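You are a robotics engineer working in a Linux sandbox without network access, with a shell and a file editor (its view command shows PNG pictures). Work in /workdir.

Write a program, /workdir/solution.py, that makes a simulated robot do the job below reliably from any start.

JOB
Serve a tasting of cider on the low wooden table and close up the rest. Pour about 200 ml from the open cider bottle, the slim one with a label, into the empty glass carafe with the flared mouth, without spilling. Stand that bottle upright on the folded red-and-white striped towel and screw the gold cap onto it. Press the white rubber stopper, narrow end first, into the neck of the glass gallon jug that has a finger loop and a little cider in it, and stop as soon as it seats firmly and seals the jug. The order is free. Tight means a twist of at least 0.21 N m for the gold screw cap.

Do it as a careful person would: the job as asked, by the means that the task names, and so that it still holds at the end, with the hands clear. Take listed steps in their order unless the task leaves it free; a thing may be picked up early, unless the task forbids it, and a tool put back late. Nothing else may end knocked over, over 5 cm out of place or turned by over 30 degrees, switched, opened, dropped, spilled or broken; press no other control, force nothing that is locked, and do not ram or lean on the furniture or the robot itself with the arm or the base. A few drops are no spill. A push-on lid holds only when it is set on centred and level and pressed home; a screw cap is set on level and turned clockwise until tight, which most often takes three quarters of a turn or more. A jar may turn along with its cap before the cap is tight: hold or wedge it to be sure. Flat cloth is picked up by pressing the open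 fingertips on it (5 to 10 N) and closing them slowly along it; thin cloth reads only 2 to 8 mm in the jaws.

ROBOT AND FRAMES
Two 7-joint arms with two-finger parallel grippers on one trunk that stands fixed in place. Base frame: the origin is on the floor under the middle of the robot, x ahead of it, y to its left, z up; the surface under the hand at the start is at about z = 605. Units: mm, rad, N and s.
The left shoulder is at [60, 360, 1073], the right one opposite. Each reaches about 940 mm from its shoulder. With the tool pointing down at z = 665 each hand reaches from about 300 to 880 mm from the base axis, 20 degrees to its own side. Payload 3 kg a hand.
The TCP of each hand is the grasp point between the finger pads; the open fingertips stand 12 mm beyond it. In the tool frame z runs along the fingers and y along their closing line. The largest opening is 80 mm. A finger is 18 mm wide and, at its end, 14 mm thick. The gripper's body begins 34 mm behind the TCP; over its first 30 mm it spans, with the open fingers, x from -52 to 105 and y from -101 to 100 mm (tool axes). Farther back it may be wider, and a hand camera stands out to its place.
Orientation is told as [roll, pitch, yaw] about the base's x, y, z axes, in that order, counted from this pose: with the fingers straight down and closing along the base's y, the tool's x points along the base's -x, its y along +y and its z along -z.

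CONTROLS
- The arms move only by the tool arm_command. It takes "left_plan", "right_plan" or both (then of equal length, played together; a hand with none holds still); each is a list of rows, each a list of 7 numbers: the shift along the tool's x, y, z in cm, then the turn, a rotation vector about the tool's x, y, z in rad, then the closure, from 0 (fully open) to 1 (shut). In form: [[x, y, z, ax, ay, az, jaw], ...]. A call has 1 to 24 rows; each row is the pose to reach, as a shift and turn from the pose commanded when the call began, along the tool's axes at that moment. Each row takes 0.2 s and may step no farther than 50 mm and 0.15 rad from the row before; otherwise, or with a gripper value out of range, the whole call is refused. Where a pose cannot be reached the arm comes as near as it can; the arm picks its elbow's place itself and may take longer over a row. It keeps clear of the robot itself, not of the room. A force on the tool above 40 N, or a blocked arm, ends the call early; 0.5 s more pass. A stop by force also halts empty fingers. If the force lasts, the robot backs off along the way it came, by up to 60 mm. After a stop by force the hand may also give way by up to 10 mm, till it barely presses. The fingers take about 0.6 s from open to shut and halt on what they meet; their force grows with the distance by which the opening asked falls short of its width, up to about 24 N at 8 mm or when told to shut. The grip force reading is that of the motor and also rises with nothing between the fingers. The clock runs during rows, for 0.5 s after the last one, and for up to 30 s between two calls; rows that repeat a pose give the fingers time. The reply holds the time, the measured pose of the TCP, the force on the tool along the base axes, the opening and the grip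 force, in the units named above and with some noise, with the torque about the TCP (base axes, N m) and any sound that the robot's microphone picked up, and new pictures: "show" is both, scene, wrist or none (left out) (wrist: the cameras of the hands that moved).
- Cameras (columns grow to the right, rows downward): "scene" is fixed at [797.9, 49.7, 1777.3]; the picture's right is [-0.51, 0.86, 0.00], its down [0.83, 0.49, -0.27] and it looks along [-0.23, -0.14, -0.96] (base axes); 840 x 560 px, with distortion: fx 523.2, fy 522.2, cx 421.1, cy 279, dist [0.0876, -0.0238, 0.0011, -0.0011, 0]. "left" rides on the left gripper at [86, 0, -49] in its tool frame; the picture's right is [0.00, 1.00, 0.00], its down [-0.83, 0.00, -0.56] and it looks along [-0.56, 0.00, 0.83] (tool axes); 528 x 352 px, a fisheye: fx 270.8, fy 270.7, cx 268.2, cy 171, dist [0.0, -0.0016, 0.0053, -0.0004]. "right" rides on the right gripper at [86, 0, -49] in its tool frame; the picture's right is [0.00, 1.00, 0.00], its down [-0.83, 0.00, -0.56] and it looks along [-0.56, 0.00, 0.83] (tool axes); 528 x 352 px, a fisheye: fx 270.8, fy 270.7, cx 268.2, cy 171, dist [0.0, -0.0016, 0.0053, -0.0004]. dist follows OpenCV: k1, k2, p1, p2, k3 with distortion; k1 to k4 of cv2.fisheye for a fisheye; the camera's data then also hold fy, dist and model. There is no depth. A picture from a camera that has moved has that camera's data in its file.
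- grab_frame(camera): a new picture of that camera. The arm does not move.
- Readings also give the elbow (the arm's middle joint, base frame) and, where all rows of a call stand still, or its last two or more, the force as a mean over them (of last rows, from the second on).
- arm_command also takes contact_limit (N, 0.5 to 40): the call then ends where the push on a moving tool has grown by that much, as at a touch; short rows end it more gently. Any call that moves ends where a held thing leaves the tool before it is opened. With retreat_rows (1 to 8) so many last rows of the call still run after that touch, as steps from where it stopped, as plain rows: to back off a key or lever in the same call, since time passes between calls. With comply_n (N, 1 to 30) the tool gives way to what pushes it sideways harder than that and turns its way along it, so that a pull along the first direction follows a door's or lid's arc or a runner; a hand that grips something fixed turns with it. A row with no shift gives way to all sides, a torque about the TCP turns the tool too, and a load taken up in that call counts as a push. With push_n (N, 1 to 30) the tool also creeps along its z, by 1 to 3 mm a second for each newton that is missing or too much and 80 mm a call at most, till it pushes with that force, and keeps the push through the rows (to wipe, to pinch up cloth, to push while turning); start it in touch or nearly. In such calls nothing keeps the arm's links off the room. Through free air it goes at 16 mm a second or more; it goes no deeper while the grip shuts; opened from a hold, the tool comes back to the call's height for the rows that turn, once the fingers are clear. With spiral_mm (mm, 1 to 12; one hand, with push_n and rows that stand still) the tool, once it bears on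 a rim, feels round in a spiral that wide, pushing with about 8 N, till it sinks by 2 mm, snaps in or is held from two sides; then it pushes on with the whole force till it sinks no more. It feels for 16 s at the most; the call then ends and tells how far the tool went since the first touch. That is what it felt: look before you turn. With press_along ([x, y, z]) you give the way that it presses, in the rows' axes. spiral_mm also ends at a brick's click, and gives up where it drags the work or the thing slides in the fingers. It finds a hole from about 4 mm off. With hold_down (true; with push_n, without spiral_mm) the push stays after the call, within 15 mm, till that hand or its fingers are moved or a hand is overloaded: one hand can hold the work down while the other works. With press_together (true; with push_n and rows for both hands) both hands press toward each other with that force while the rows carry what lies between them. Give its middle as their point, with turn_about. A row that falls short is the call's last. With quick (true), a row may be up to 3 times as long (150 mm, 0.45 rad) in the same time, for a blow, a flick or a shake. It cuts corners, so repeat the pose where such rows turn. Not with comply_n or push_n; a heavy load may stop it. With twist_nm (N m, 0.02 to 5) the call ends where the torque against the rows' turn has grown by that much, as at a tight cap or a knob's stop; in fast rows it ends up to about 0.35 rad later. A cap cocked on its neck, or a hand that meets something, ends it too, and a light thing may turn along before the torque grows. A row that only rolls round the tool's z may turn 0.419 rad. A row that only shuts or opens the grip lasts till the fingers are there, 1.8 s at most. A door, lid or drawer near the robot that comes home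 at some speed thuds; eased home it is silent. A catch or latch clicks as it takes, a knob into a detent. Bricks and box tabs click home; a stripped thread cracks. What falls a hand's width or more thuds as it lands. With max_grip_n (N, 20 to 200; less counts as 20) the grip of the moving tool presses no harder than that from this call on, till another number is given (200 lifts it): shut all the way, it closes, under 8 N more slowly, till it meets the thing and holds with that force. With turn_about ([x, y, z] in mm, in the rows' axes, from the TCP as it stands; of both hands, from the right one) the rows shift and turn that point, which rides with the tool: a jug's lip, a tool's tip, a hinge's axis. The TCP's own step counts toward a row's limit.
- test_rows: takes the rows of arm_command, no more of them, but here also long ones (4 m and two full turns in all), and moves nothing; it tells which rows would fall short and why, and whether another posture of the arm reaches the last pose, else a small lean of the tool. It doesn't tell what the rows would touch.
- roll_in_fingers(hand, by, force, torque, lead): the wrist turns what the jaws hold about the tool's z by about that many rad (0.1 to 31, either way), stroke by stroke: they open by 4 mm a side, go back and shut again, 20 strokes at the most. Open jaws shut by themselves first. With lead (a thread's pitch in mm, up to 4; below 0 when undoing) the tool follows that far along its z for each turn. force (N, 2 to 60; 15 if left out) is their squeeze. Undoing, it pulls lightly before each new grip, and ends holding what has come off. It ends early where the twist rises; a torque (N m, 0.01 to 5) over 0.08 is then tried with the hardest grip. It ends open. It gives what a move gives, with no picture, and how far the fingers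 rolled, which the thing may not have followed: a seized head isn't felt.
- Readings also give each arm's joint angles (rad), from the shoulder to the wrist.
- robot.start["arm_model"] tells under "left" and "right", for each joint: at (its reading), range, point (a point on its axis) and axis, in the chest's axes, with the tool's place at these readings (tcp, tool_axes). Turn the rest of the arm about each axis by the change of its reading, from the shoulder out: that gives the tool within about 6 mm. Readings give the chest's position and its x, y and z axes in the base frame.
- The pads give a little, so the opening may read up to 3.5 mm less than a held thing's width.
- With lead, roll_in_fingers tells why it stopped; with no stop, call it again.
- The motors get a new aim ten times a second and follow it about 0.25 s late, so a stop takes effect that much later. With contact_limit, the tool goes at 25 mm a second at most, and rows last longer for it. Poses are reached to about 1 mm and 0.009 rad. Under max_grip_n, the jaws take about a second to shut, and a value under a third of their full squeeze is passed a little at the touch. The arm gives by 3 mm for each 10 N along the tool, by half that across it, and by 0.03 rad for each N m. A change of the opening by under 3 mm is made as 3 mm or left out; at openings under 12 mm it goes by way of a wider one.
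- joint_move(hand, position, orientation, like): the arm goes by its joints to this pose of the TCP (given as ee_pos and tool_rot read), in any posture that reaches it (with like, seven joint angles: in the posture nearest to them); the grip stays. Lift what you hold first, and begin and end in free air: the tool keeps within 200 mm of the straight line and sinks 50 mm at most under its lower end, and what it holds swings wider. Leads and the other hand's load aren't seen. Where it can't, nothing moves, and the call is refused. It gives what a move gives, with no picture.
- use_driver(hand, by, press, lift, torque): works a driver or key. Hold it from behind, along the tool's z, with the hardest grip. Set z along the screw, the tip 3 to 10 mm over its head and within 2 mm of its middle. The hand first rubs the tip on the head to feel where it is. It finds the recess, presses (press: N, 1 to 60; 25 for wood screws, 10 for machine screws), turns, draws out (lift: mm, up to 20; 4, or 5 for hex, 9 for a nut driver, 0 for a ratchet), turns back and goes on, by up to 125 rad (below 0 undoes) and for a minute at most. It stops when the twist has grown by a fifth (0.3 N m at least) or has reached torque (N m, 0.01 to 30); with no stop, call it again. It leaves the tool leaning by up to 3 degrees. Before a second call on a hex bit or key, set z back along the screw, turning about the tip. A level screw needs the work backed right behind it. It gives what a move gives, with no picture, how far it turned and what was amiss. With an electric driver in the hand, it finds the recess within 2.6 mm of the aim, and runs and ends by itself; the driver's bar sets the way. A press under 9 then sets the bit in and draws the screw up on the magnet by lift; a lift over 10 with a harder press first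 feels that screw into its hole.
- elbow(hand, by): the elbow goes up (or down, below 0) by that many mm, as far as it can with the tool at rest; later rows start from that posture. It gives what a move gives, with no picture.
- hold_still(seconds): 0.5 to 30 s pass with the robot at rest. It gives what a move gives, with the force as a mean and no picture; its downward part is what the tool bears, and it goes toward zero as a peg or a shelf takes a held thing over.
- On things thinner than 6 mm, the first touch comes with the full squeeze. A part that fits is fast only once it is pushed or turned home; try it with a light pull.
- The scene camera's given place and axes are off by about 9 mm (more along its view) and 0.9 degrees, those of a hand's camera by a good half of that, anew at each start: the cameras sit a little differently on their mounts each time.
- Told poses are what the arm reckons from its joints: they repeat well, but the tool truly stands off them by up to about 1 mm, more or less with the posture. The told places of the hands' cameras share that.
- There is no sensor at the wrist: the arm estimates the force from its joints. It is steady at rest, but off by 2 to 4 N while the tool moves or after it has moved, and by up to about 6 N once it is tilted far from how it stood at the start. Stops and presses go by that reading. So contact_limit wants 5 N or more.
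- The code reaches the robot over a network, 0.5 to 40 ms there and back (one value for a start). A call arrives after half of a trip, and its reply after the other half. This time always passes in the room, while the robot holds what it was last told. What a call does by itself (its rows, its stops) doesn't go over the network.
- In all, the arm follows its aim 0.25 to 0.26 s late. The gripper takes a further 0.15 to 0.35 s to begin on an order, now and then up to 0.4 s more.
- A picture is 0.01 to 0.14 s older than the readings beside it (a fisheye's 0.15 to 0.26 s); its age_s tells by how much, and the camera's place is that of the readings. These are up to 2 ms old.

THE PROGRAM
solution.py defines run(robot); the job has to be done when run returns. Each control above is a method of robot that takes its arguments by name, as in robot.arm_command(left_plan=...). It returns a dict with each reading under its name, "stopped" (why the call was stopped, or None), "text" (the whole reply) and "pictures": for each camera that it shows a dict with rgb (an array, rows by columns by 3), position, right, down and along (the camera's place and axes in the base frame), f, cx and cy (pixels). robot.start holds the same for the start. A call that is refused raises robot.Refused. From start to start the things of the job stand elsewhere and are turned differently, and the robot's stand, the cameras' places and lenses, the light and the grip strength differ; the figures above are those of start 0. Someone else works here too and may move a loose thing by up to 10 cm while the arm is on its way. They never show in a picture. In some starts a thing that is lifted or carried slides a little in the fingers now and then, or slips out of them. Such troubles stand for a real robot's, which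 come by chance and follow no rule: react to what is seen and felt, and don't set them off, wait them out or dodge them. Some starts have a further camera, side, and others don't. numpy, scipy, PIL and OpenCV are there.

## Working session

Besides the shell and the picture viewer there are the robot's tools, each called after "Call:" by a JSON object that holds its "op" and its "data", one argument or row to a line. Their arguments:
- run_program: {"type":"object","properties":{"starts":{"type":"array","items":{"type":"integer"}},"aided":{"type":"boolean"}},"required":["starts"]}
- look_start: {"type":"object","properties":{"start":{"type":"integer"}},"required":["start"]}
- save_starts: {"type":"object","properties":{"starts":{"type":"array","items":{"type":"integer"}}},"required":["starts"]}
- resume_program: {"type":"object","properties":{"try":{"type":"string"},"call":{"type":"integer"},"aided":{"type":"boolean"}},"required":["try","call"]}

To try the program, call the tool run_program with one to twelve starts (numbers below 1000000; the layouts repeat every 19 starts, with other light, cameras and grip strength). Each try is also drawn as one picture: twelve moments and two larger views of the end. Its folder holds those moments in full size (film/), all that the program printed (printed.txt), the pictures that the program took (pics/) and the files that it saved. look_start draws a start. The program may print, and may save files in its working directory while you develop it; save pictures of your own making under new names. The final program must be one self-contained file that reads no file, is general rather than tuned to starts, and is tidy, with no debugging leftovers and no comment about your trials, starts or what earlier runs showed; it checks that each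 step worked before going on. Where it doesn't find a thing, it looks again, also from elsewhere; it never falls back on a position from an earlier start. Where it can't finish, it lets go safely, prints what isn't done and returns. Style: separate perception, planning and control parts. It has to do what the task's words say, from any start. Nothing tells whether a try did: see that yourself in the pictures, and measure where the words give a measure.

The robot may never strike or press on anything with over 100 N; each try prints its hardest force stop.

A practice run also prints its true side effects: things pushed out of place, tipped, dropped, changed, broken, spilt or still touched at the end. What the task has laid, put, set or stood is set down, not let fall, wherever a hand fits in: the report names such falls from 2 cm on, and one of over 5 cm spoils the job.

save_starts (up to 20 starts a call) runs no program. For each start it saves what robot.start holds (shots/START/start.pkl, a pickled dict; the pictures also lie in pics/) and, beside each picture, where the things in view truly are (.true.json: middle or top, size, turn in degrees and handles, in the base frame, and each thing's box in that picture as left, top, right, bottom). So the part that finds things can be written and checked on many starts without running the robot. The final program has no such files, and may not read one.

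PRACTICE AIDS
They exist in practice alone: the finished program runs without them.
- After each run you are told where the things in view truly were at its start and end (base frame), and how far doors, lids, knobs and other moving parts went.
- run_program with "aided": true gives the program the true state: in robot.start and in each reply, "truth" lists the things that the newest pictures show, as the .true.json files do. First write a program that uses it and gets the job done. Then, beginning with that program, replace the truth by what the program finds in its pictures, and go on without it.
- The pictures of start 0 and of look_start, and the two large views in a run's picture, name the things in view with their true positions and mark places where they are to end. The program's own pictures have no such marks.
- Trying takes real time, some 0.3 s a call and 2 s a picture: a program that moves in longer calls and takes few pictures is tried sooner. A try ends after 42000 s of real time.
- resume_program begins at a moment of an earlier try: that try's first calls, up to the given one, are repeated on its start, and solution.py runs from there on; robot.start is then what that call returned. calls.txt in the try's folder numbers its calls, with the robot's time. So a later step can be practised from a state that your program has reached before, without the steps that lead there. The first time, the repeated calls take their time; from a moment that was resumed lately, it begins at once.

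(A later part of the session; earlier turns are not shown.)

```bash
cd /workdir && ls && ls src dev runs 2>/dev/null && cat mk.sh && wc -l src/*.py
```

```text
__pycache__
dev
mk.sh
pics
runs
shots
solution.py
src
start0
dev:
P0.pkl
P1.pkl
acc.pkl
base.py
cal.pkl
calib.py
cam.py
det.pkl
det.py
exp1.py
exp2.py
exp3.py
exp4.py
exp5.py
exp6.py
exp_common.py
fing.pkl
fing.py
flow.npy
kin.py
lib.py
m.png
m2.png
mont.py
plan0.py
runs
scene0.png
scene1.png
scene2.png
scene3.png
scene4.png
sheet.py
shots
t1.py
t10.py
t11.py
t12.py
t13.py
t14.py
t15.py
t2.py
t3.py
t4.py
t5.py
t6.py
t7.py
t8.py
t9.py
u1.py
u2.py
u3.py
u4.py
u5.py
u6.py
u7.py
u8.py
u9.py

runs:
002_start1
003_start2
003_start4
004_start2
004_start4
005_start0
005_start1
005_start10
005_start11
005_start12
005_start13
005_start3
005_start5
005_start6
005_start7
005_start8
005_start9
006_start14
006_start15
006_start16
006_start17
006_start18
007_start16
008_start16
009_start16
010_start16
011_start16
012_start16
013_start16
014_start16
015_start16
016_start16
017_start16

src:
a_head.py
b_shapes.py
c_perception.py
d_plan.py
e_moves.py
f_control.py
#!/bin/bash
cd /workdir
if [ -n "$1" ]; then cat src/[a-f]_*.py dev/exp_common.py dev/$1.py > solution.py; else cat src/[a-z]_*.py > solution.py; fi
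python3 -m py_compile solution.py && echo built
   90 src/a_head.py
   97 src/b_shapes.py
  401 src/c_perception.py
  233 src/d_plan.py
  114 src/e_moves.py
  106 src/f_control.py
 1041 total
```

```bash
cd /workdir && cat src/a_head.py src/b_shapes.py
```

```text
"""Pour a tasting of cider, cap the bottle, stand it on the towel and stopper the jug.

Units are mm, rad, N, s and ml. Places are in the base frame unless a name says otherwise.
"""
import warnings
from dataclasses import dataclass
from functools import cached_property

import cv2
import numpy as np
from scipy.ndimage import map_coordinates
from scipy.optimize import minimize
from scipy.spatial.transform import Rotation

HANDS = ("left", "right")
SIDE = {"left": 1.0, "right": -1.0}
TABLE_Z = 605.0
UP = np.array([0.0, 0.0, 1.0])
TOOL_DOWN = np.diag([-1.0, 1.0, -1.0])


class Trouble(Exception):
    """A step could not be done."""


# ----------------------------------------------------------------------------------------------
# Geometry
# ----------------------------------------------------------------------------------------------

def unit(v):
    v = np.asarray(v, float)
    return v / np.linalg.norm(v, axis=-1, keepdims=True)


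def turn(vector):
    return Rotation.from_rotvec(vector).as_matrix()


def turn_vector(matrix):
    return Rotation.from_matrix(matrix).as_rotvec()


def squared_up(matrix):
    return Rotation.from_matrix(matrix).as_matrix()


def about_z(angle):
    return turn(np.multiply.outer(angle, UP))


def heading(angle):
    return np.stack([np.cos(angle), np.sin(angle), np.zeros_like(angle)], -1)


def at_height(xy, z):
    xy = np.asarray(xy, float)[..., :2]
    return np.concatenate([xy, np.full(xy.shape[:-1] + (1,), float(z))], -1)


def grid_around(centre, reach, step):
    ticks = np.arange(-reach, reach + step / 2, step)
    return np.stack(np.meshgrid(ticks, ticks, indexing="ij"), -1).reshape(-1, 2) + centre


def combinations(*axes):
    return [a.ravel() for a in np.meshgrid(*axes, indexing="ij")]


CAMERA_PLACE = np.array([85.8, 0.0, -47.6])
CAMERA_AXES = squared_up(np.array([[0, 1, 0], [-0.8262, 0, -0.5634], [-0.5634, 0, 0.8262]]).T)


def from_above(yaw):
    """Tool axes with the fingers straight down."""
    return about_z(yaw) @ TOOL_DOWN


def from_the_side(yaw):
    """Tool axes with the fingers level, pointing along yaw, and the camera underneath."""
    return about_z(yaw) @ np.array([[0.0, 0.0, 1.0], [0.0, 1.0, 0.0], [-1.0, 0.0, 0.0]])


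def looking(eye, target, picture_down):
    """Tool pose that puts the hand camera at eye, looking at target."""
    along = unit(np.subtract(target, eye))
    right = unit(np.cross(picture_down, along))
    axes = np.stack([right, np.cross(along, right), along], -1) @ CAMERA_AXES.T
    return eye - axes @ CAMERA_PLACE, axes


# ----------------------------------------------------------------------------------------------
# The things of the job
# ----------------------------------------------------------------------------------------------

class Shape:
    """A round thing: its (height, radius) profile and the (height, radius, samples) rings that show."""

    def __init__(self, profile, rings, spacing=10.0, opaque=False):
        self.heights, self.radii = np.array(profile, float).T
        self.height, self.radius = self.heights[-1], self.radii.max()
        self.rings, self.opaque = rings, opaque
        self.levels = np.arange(self.heights[0] + spacing / 2, self.height, spacing)

    def radius_at(self, height):
        return np.interp(height, self.heights, self.radii)

    def outline(self, eye):
        """Edge points, their outward directions and weights, for eyes given in the thing's own frame."""
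        bearing, distance = np.arctan2(eye[:, 1:2], eye[:, :1]), np.hypot(eye[:, :1], eye[:, 1:2]) + 1e-6
        radius = self.radius_at(self.levels)
        slope = (self.radius_at(self.levels + 2) - self.radius_at(self.levels - 2)) / 4
        facing = np.clip((radius - slope * (self.levels - eye[:, 2:])) / distance, -1, 1)
        parts = []
        for side in (1, -1):
            out = heading(bearing + side * np.arccos(facing))
            parts.append((out * radius[:, None] + np.outer(self.levels, UP), out - np.outer(slope, UP),
                          np.sqrt(1 - facing ** 2)))
        for height, ring, count in self.rings:
            around = (np.arange(count) + 0.5) * 2 * np.pi / count
            points = heading(bearing + around) * ring + height * UP
            face_on = (eye[:, 2:] - height) * (height - self.height / 2) > 0
            shown = face_on | (np.cos(around) * distance > ring) | (not self.opaque)
            parts.append((points, np.cross(heading(bearing + around + np.pi / 2), points - eye[:, None]), shown))
        points, outward, weights = (np.concatenate(column, 1) for column in zip(*parts))
        return points, unit(outward), weights


SHAPES = {
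    "bottle": Shape([(3, 37), (170, 36), (182, 34), (200, 28.5), (220, 21), (240, 15), (250, 13.5), (280, 13.5)],
                    [(278, 13.5, 12), (5, 37, 16)]),
    "carafe": Shape([(3, 48), (115, 48), (140, 41), (160, 34), (180, 28.5), (197, 27), (210, 28), (250, 36)],
                    [(248, 34, 32), (3, 48, 16)]),
    "jug": Shape([(3, 75), (100, 77), (178, 77), (190, 75), (200, 69), (220, 55), (240, 37), (255, 22), (262, 19),
                  (305, 21)], [(303, 21, 12), (28, 77, 24)]),
    "carboy": Shape([(20, 120), (300, 115), (320, 110), (340, 97), (372, 28), (430, 28)],
                    [(22, 120, 24), (107, 117, 24), (182, 115, 24), (261, 114, 24)], 20.0),
    "stopper": Shape([(0, 15.2), (32.5, 19.4)], [(32.5, 18.9, 32), (0, 15.0, 32)], 4.0, opaque=True),
    "cap": Shape([(0, 15.6), (15.5, 15.6)], [(15.5, 15.2, 32), (0, 15.6, 32)], 4.0, opaque=True),
}
MOUTHS = {
    "bottle": Shape([(215, 22.5), (240, 14.5), (250, 12.5), (280, 12.5)], [(280, 12.3, 24)], 5.0),
    "jug": Shape([(285, 20.5), (305, 22)], [(305, 20.5, 32)], 5.0),
}
# Upright cylinders, as (radius, height), that enclose each thing.
ENVELOPES = {
    "bottle": [(37, 200), (29, 235), (17, 285)],
    "carafe": [(49, 160), (38, 250)],
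    "jug": [(82, 290), (40, 326)],
    "carboy": [(128, 375), (45, 445)],
    "stopper": [(20, 34)],
    "cap": [(16, 16)],
    "towel": [(112, 18)],
}
GLASSWARE = ("bottle", "carafe", "jug", "carboy")
TOWEL_SIDE, TOWEL_HEIGHT = 160.0, 17.0
CARAFE_BORE, CARAFE_FLOOR = 45.3, 2.8
GRASP_HEIGHT = 130.0      # of the fingers above the bottle's foot
GRASP_DEPTH = 5.5         # of the bottle's axis beyond the TCP


@dataclass
class Stance:
    """Where a round thing is, in the base frame or a tool's: its foot and the way that its axis points."""
    foot: np.ndarray
    axis: np.ndarray

    def point(self, height):
        return self.foot + np.multiply.outer(height, self.axis)

    def balls(self, shape):
        heights = np.linspace(min(25.0, shape.height / 2), shape.height - 8, 1 + int(shape.height // 30))
        return np.c_[self.point(heights), shape.radius_at(heights) + 3]


def standing(xy, z=TABLE_Z):
    return Stance(at_height(xy, z), UP)


# How each thing is meant to sit in the fingers, and the opening that it then reads.
HOLDS = {
    "bottle": Stance(np.array([GRASP_HEIGHT, 0.0, GRASP_DEPTH]), np.array([-1.0, 0.0, 0.0])),
    "stopper": Stance(np.array([0.0, 0.0, 28.0]), -UP),
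    "cap": Stance(np.array([0.0, 0.0, 14.5]), -UP),
}
WIDTHS = {"bottle": 72.5, "stopper": 37.5, "cap": 31.5}
```

```bash
cd /workdir && cat src/c_perception.py
```

```text
# ----------------------------------------------------------------------------------------------
# Perception
# ----------------------------------------------------------------------------------------------

NO_BALLS = np.zeros((0, 4))
FIELD_OF_VIEW = 1.04      # rad off the axis; the corners beyond it are dark
TABLE_AREA = (290.0, 1090.0, -500.0, 400.0)
TABLE_MIDDLE = (420.0, 860.0, -260.0, 220.0)
WOOD, GOLD, WHITE, RED = range(4)
PLAIN_SCORES = {"carboy": 0.4, "jug": 0.55, "carafe": 0.5, "bottle": 0.42, "towel": 0.7, "stopper": 0.85, "cap": 0.85}
FOUND = 0.6
FARTHEST_MOVE = 120.0

# Straight edges of the open finger at +y, from end to end in the tool's frame, bright side to the right.
FINGER_EDGES = np.array([
    [9.24, -47.68, 10.50, 9.41, -47.71, -3.70], [9.04, -46.53, -4.57, -8.99, -46.21, -4.81],
    [7.22, -37.89, 11.71, 7.26, -47.59, 11.85], [9.27, -52.81, -3.72, 9.54, -52.55, 9.90],
    [11.65, -62.61, -21.19, 9.86, -53.62, -4.73], [-8.31, -46.07, -3.93, -8.63, -53.65, -18.25],
    [10.78, -63.32, -30.68, 10.92, -63.20, -21.07]]).reshape(-1, 2, 3)


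def area_grid(area, step):
    return np.stack(np.meshgrid(np.arange(*area[:2], step), np.arange(*area[2:], step), indexing="ij"), -1)


def blurred(image, sigma):
    return cv2.GaussianBlur(image, (0, 0), sigma)


def sample(image, pixels):
    """The image's values at any array of (column, row) places; zero outside."""
    flat = pixels.reshape(-1, 2).astype(np.float32)
    padded = np.concatenate([flat, np.zeros((-len(flat) % 1024, 2), np.float32)]).reshape(-1, 1024, 2)
    values = cv2.remap(image, padded, None, cv2.INTER_LINEAR)
    return values.reshape(-1, *image.shape[2:])[:len(flat)].reshape(pixels.shape[:-1] + image.shape[2:])


def ramp(values, low, high):
    return np.clip((values - low) / (high - low), 0, 1)


def finger_balls(opening):
    """Balls in the tool's frame that cover the hand as its own camera sees it."""
    finger = [(0, 5, 6, 12), (0, 5, -5, 12), (0, 14, -14, 14), (0, 20, -27, 15)]
    return np.array([(x, side * (opening / 2 + y), z, radius) for x, y, z, radius in finger for side in (1, -1)]
                    + [(0, y, -64, 36) for y in (-100, -70, -35, 0, 35, 70, 100)], float)


def placed(balls, place, axes):
    return np.c_[place + balls[:, :3] @ axes.T, balls[:, 3]]


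class View:
    """A picture of a hand camera. Balls that stand for the arms hide what lies behind them."""

    def __init__(self, picture, mount=np.zeros(6), wood=np.zeros(2), balls=NO_BALLS):
        self.picture, self.wood, self.balls = picture, wood, balls
        self.rgb = picture["rgb"].astype(np.float32)
        self.focal, self.centre = np.array([picture["f"], picture["fy"]]), np.array([picture["cx"], picture["cy"]])
        self.told_axes = squared_up(np.c_[picture["right"], picture["down"], picture["along"]])
        self.mounted(mount)

    def mounted(self, mount):
        """Correct the told pose by a shift and a turn along the camera's own axes."""
        self.mount = mount
        self.eye, self.axes = self.picture["position"] + self.told_axes @ mount[:3], self.told_axes @ turn(mount[3:])
        return self

    def in_tool_frame(self):
        right, down, along = CAMERA_AXES.T
        return View(dict(self.picture, position=CAMERA_PLACE, right=right, down=down, along=along), self.mount, self.wood)

    def stretch(self, angle):
        return np.polyval([*self.picture["dist"][3::-1], 1.0], angle ** 2)

    def project(self, points):
        local = (points - self.eye) @ self.axes
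        across = np.hypot(local[..., 0], local[..., 1]) + 1e-9
        angle = np.arctan2(across, local[..., 2])
        return local[..., :2] * (angle * self.stretch(np.minimum(angle, 1.3)) / across)[..., None] * self.focal + self.centre

    def depth_behind(self, balls):
        """How far the camera sees, for every fourth pixel."""
        rows, columns = np.mgrid[:self.rgb.shape[0]:4, :self.rgb.shape[1]:4]
        flat = (np.stack([columns, rows], -1) - self.centre) / self.focal
        bent = np.linalg.norm(flat, axis=-1, keepdims=True) + 1e-9
        angle = bent / self.stretch(bent)
        rays = np.concatenate([flat / bent * np.sin(angle), np.cos(angle)], -1) @ self.axes.T
        offsets = balls[:, :3] - self.eye
        along = rays @ offsets.T
        inside = balls[:, 3] ** 2 - (offsets ** 2).sum(1) + along ** 2
        front = along - np.sqrt(np.maximum(inside, 0))
        depth = np.where((inside > 0) & (front > 0), front, 5000.0).min(-1, initial=5000.0)
        depth[angle[..., 0] > FIELD_OF_VIEW] = 0
        return depth.astype(np.float32)

    @cached_property
    def depth(self):
        return self.depth_behind(self.balls)

    def shows(self, points, pixels, depth=None):
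        """1 for the points that are in plain sight, else 0."""
        nearness = 1 / np.maximum(self.depth if depth is None else depth, 1) - 1
        return (sample(nearness, pixels / 4) + 1) * np.linalg.norm(points - self.eye, axis=-1) < 1

    @cached_property
    def edges(self):
        """Edge direction as a doubled angle, with a length near 1 on any clear edge."""
        smooth = blurred(np.sqrt(self.rgb), 0.7)
        across, down = cv2.Sobel(smooth, -1, 1, 0), cv2.Sobel(smooth, -1, 0, 1)
        parts = [across ** 2 - down ** 2, 2 * across * down, across ** 2 + down ** 2]
        tensor = blurred(np.dstack([part.sum(2) for part in parts]), 0.7)
        return tensor[..., :2] / (tensor[..., 2:] + 6 * np.median(tensor[..., 2]) + 1e-6)

    @cached_property
    def tint(self):
        """Log ratios of red to green and of green to blue, less those of the table's wood."""
        light = np.log(blurred(self.rgb, 0.8) + 4)
        return (light[..., :2] - light[..., 1:] - self.wood).astype(np.float32)

    @cached_property
    def colours(self):
        """How much each pixel looks like wood, gold, white and red."""
        red, yellow = self.tint[..., 0], self.tint[..., 1]
        return np.dstack([ramp(np.hypot(red, 0.6 * yellow), 0.17, 0.1),
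                          ramp(yellow, 0.2, 0.45),
                          ramp(-red - yellow, 0.17, 0.3) * ramp(self.rgb.mean(2), 30, 60),
                          ramp(red - yellow, 0.25, 0.55) * ramp(red, 0.1, 0.3)]).astype(np.float32)


def about_the_tcp(change):
    """A camera mount that is turned about the TCP, not about the lens."""
    pivot = -CAMERA_AXES.T @ CAMERA_PLACE
    return np.r_[change[:3] + pivot - turn(change[3:]) @ pivot, change[3:]]


def mount_from_fingers(views):
    """The mount that lays the edges of the open fingers onto their mean picture."""
    ends = np.concatenate([FINGER_EDGES, FINGER_EDGES[:, ::-1] * [1, -1, 1]])
    points = (ends[:, :1] + (ends[:, 1:] - ends[:, :1]) * np.linspace(0.12, 0.88, 12)[:, None]).reshape(-1, 3)
    onward = points + np.repeat(0.1 * unit(ends[:, 1] - ends[:, 0]), 12, axis=0)
    whiteness = np.mean([np.sqrt(view.rgb.min(2)) for view in views], 0)
    camera, scale = views[0].in_tool_frame(), np.array([1, 1, 1, 0.003, 0.003, 0.003])

    def misfit(change, slopes, shifts=np.zeros(3)):
        camera.mounted(about_the_tcp(change * scale))
        moved = (shifts @ CAMERA_AXES.T)[..., None, :]
        pixels = camera.project(points - moved)
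        along = unit(camera.project(onward - moved) - pixels)
        down, across = (map_coordinates(slope, np.moveaxis(pixels, -1, 0)[::-1], order=1) for slope in slopes)
        rise = down * along[..., 0] - across * along[..., 1]
        fingers = (np.sign(rise) * np.sqrt(np.abs(rise) + 0.05)).reshape(*rise.shape[:-1], 2, -1).mean(-1)
        return 2e-4 * change[3:] @ change[3:] - fingers.mean(-1) + 0.25 * np.ptp(fingers, axis=-1)

    slopes = {sigma: np.gradient(blurred(whiteness, sigma)) for sigma in (3, 2, 0.9)}
    shifts = np.stack(combinations(np.arange(-15, 15.1, 1.25), np.arange(-15, 15.1, 1.25), np.arange(-24, 25, 3.0)), 1)
    fits = []
    for shift in shifts[np.argsort(misfit(np.zeros(6), slopes[3], shifts))[:3]]:
        change = np.r_[shift, 0, 0, 0]
        for sigma in (2, 0.9):
            change = minimize(misfit, change, (slopes[sigma],), "Powell", options=dict(xtol=1e-2, ftol=1e-5)).x
        fits.append(change)
    return about_the_tcp(min(fits, key=lambda fit: misfit(fit, slopes[0.9])) * scale)


def mount_from_grain(views, mount):
    """The mount, tilted about the TCP till the table's grain agrees between the views."""
    table, grains, seen = at_height(area_grid(TABLE_AREA, 3.0), TABLE_Z).reshape(-1, 3), [], 0
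    for view in views:
        far = cv2.resize(view.depth, view.rgb.shape[1::-1]) > 4000
        bare = cv2.erode((far & (view.colours[..., WOOD] > 0.1)).astype(np.float32), np.ones((11, 11)))
        light = np.log(view.rgb.mean(2) + 8)
        grain = blurred(light, 1.0) - blurred(light, 3.0)
        grains.append(np.dstack([np.tanh(grain / (2.2 * np.median(np.abs(grain[bare > 0])))) * bare, bare]))
        seen = seen + sample(bare, view.mounted(mount).project(table))
    table = table[seen > 1.5]

    def tilted(milliradians):
        tilt = about_the_tcp(np.r_[0, 0, 0, milliradians / 1000, 0])
        return np.r_[tilt[:3] + turn(tilt[3:]) @ mount[:3], turn_vector(turn(tilt[3:]) @ turn(mount[3:]))]

    def discord(milliradians):
        grain, bare = np.array([sample(image, view.mounted(tilted(milliradians)).project(table))
                                for view, image in zip(views, grains)]).transpose(2, 0, 1)
        return -(grain.sum(0) ** 2 - (grain ** 2).sum(0)).sum() / ((grain ** 2 * (bare.sum(0) - bare)).sum() + 1e-6)

    guess = min(grid_around(0, 16, 4.0), key=discord)
    simplex = guess + np.array([[0, 0], [2, 0], [0, 2]])
    return tilted(minimize(discord, guess, method="Nelder-Mead", options=dict(initial_simplex=simplex, xatol=0.1, fatol=1)).x)


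def calibrate(views):
    """A camera's mount and its tint of wood, from views of the table with the fingers open."""
    middle = at_height(area_grid(TABLE_MIDDLE, 10.0), TABLE_Z)
    wood = np.median(np.concatenate([sample(view.tint, view.project(middle))[view.shows(middle, view.project(middle))]
                                     for view in views]), 0)
    views = [View(view.picture, wood=wood, balls=view.balls) for view in views]
    return mount_from_grain(views, mount_from_fingers(views)), wood


def outline_match(views, shape, feet, frames=None, blur=0.0):
    """For each foot, how well the shape's outline lies on edges, and in how many views' worth it shows."""
    match, shown, whole = 0.0, 0.0, 0.0
    for view in views:
        if frames is None:
            points, outward, weights = shape.outline(view.eye - feet)
        else:
            points, outward, weights = shape.outline(((view.eye - feet)[:, None] @ frames)[:, 0])
            points, outward = points @ frames.transpose(0, 2, 1), outward @ frames.transpose(0, 2, 1)
        points = points + feet[:, None]
        pixels = view.project(points)
        across, down = np.moveaxis(view.project(points + 0.2 * outward) - pixels, -1, 0)
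        edges = sample(blurred(view.edges, blur) if blur else view.edges, pixels)
        agreement = (edges[..., 0] * (across ** 2 - down ** 2) + edges[..., 1] * 2 * across * down) / (across ** 2 + down ** 2 + 1e-12)
        visible = weights * view.shows(points, pixels)
        match, shown, whole = match + (agreement * visible).sum(1), shown + visible.sum(1), whole + weights.sum(1)
    return match / (shown + 0.15 * whole), len(views) * shown / whole


@dataclass
class Sighting:
    """The best place found for a thing, how well it fits there and in how many views' worth it shows."""
    xy: np.ndarray
    score: float
    shown: float


def refined(views, shape, xy, reach, z=TABLE_Z):
    """The upright shape's best place within reach of xy."""
    for span, step in ((reach, max(reach / 7, 0.75)), (1.5, 0.25)):
        places = grid_around(xy, span, step)
        scores, shown = outline_match(views, shape, at_height(places, z))
        best = scores.argmax()
        xy = places[best]
    return Sighting(xy, scores[best], shown[best])


def apart_from(places, things, margin):
    """Which of the places lie clear of the footprints of the things."""
    clear = np.ones(len(places), bool)
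    for name, xy in things.items():
        radius = TOWEL_SIDE / 2 if name == "towel" else SHAPES[name].radius
        clear &= np.linalg.norm(places - xy, axis=1) > radius + margin
    return clear


def glass_balls(things):
    return np.vstack([NO_BALLS] + [standing(things[name]).balls(SHAPES[name]) for name in GLASSWARE if name in things])


def area_around(xy, reach):
    return xy[0] - reach, xy[0] + reach, xy[1] - reach, xy[1] + reach


def find_glass(views, name, area, things):
    shape = SHAPES[name]
    places = area_grid(area, 7.0).reshape(-1, 2)
    scores = np.concatenate([outline_match(views, shape, at_height(part, TABLE_Z), blur=1.5)[0]
                             for part in np.array_split(places, 1 + len(places) // 2000)])
    taken = {other: xy for other, xy in things.items() if other in GLASSWARE}
    return refined(views, shape, places[np.argmax(scores - ~apart_from(places, taken, shape.radius - 15))], 5.0)


class ColourMap:
    """The views' colours laid onto a level plane over an area and a border around it."""

    def __init__(self, views, area, step, border, z, things):
        cells = at_height(area_grid(np.add(area, np.array([-1, 1, -1, 1]) * border * step), step), z)
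        self.colours, self.shown = 0.0, 0.0
        for view in views:
            pixels = view.project(cells)
            through_glass = ~view.shows(cells, pixels, view.depth_behind(glass_balls(things)))
            weight = (view.shows(cells, pixels) * np.where(through_glass, 0.1, 1.0)).astype(np.float32)
            self.colours, self.shown = self.colours + sample(view.colours, pixels) * weight[..., None], self.shown + weight
        self.inner = (slice(border, -border),) * 2
        self.places = cells[self.inner].reshape(-1, 3)[:, :2]
        self.offsets = grid_around(0, border * step, step).reshape(2 * border + 1, -1, 2)

    def mean(self, image, patch):
        """The image's mean under the patch, for each place of the area."""
        return cv2.filter2D(image, -1, (patch / patch.sum()).astype(np.float32))[self.inner].ravel()

    def share(self, colour, patch):
        return self.mean(self.colours[..., colour], patch) / (self.mean(self.shown, patch) + 0.15)

    def best(self, scores, patch):
        index = scores.argmax()
        return Sighting(self.places[index], scores[index], self.mean(self.shown, patch)[index])


def find_small(views, name, area, things):
    """The cap or the stopper, however it lies: a spot of its colour with wood around it."""
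    plane = ColourMap(views, area, 2.5, 20, TABLE_Z + SHAPES[name].height / 2, things)
    radius = np.linalg.norm(plane.offsets, axis=-1)
    spot, ring, colour = radius < 17, (radius > 34) & (radius < 48), GOLD if name == "cap" else WHITE
    scores = (plane.share(colour, spot) - 1.5 * plane.share(colour, ring)) * ramp(plane.share(WOOD, ring), 0.1, 0.4)
    return plane.best(scores * apart_from(plane.places, things, 10), spot)


def find_towel(views, area, things):
    """A square of cloth with red stripes in it and wood around it."""
    plane = ColourMap(views, area, 4.0, 36, TABLE_Z + TOWEL_HEIGHT / 2, things)
    red, white, wood = (plane.colours[..., colour] / (plane.shown + 0.15) for colour in (RED, WHITE, WOOD))
    cloth, sightings = 2.5 * red + 0.3 * white - wood, []
    for angle in np.radians(np.arange(0, 90, 10)):
        out = np.abs(plane.offsets @ about_z(angle)[:2, :2]).max(-1) - TOWEL_SIDE / 2
        inside, around = ramp(out, 2, -2), ramp(out, 2, 6) * (out < 26)
        scores = (plane.mean(cloth, inside) - 0.6 * plane.mean(cloth, around)) * ramp(plane.mean(red, inside), 0.01, 0.08)
        sightings.append(plane.best(scores, inside))
    return max(sightings, key=lambda sighting: sighting.score)


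def find(views, name, area, things):
    """Search an area for one thing, given the known places. A plain sighting scores about 1."""
    others = {other: xy for other, xy in things.items() if other != name}
    if name == "towel":
        sighting = find_towel(views, area, others)
    else:
        sighting = (find_glass if name in GLASSWARE else find_small)(views, name, area, others)
    return Sighting(sighting.xy, sighting.score / PLAIN_SCORES[name], sighting.shown)


def seems_moved(views, name, things):
    """A better guess at the thing's place if the views speak against the known one, else None."""
    here = find(views, name, area_around(things[name], 3.5), things)
    if here.shown < 0.6 or here.score > 0.8:
        return None
    best = find(views, name, area_around(things[name], FARTHEST_MOVE), things)
    if best.score > max(FOUND, here.score + 0.3) and np.linalg.norm(best.xy - things[name]) > 10:
        return best.xy
    return things[name] if here.score < 0.2 and here.shown > 0.85 else None


def leaning(angles):
    """Frames of a thing held from above, in the tool's frame, tipped about the closing line."""
    return turn(np.multiply.outer(np.pi + angles, [0.0, 1.0, 0.0]))


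def find_in_fingers(view, name):
    """The stance of the held cap or stopper in the tool's frame, and how well it fits."""
    shape, camera = SHAPES[name], view.in_tool_frame()
    best = np.zeros(3)
    for shift, lean, count, blur in ((15.0, 0.7, 21, 3.0), (3.0, 0.12, 9, 1.2), (0.8, 0.04, 7, 0.0)):
        ticks = np.linspace(-1, 1, count)
        tries = best + np.stack(combinations(ticks * shift, ticks * shift, ticks * lean), 1)
        frames = leaning(tries[:, 2])
        feet = np.insert(tries[:, :2], 1, 0.0, axis=1) - frames[..., 2] * shape.height
        scores = outline_match([camera], shape, feet, frames, blur)[0]
        index = scores.argmax()
        best = tries[index]
    return Stance(feet[index], frames[index, :, 2]), scores[index]


def crossed_bearings(views, shape, xy, z=TABLE_Z):
    """Where the lines of sight to an upright shape cross, which small faults of the shape do not shift."""
    sightings = [refined([view], shape, xy, 9.0, z) for view in views]
    points = np.array([sighting.xy for sighting in sightings])
    along = unit(points - [view.eye[:2] for view in views])
    weights = np.array([max(sighting.score, 0.01) ** 2 for sighting in sightings])[:, None, None]
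    trust = weights * (np.eye(2) - 0.95 * along[:, :, None] * along[:, None, :])
    return np.linalg.solve(trust.sum(0), (trust @ points[..., None]).sum(0))[:, 0]


def find_held_bottle(views, pose, hold):
    """The stance of the bottle in the frame of the tool at pose, searched near hold, and how well it fits."""
    place, axes = pose
    middle = hold.point(GRASP_HEIGHT)
    best = np.array([middle[0], middle[2], np.arctan2(hold.axis[2], -hold.axis[0])])
    for spans, counts, blur in (((36, 8, 0.14), (19, 5, 9), 1.5), ((4, 3, 0.03), (9, 7, 7), 0.0)):
        tries = best + np.stack(combinations(*(np.linspace(-span, span, n) for span, n in zip(spans, counts))), 1)
        frames = leaning(tries[:, 2] + np.pi / 2)
        feet = np.insert(tries[:, :2], 1, 0.0, axis=1) - frames[..., 2] * GRASP_HEIGHT
        scores = outline_match(views, SHAPES["bottle"], place + feet @ axes.T, axes @ frames, blur)[0]
        index = np.argmax(scores - 0.004 * np.abs(tries[:, 1] - GRASP_DEPTH) - 0.3 * np.abs(tries[:, 2]))
        best = tries[index]
    return Stance(feet[index], frames[index, :, 2]), scores[index] / PLAIN_SCORES["bottle"]


def cider_in_carafe(empty, view, carafe):
    """The volume in the carafe, from where its near and far walls differ from the view of it empty."""
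    heights, around = np.arange(-8, 66, 0.5), np.linspace(-0.8, 0.8, 17)
    bearing = np.arctan2(*(view.eye[:2] - carafe)[::-1])

    def change(angles):
        wall = at_height(carafe, TABLE_Z) + CARAFE_BORE * heading(angles) + np.outer(heights, UP)[:, None]
        now, before = (np.log(sample(seen.rgb, seen.project(wall)) + 6) for seen in (view, empty))
        return (now - before).mean(1)

    near, far = change(bearing + around), change(bearing + np.pi + 0.7 * around)
    exposure = np.median(near[:8], 0)
    amber, shade = (near - exposure) @ [1, 0, -1], -(far - exposure).mean(1)
    if amber.max() < 0.1:
        return 0.0
    drop = np.correlate(np.pad(amber + shade, 6, "edge"), np.r_[np.ones(6), 0, -np.ones(6)], "valid")
    over_peak = heights - heights[amber.argmax()]
    level = heights[np.argmax(np.where((over_peak >= 0) & (over_peak < 9), drop, -np.inf))]
    if amber.max() < 0.3:
        level = 5.5 + 20 * amber.max()
    return np.pi * CARAFE_BORE ** 2 * (level - CARAFE_FLOOR) / 1000
```

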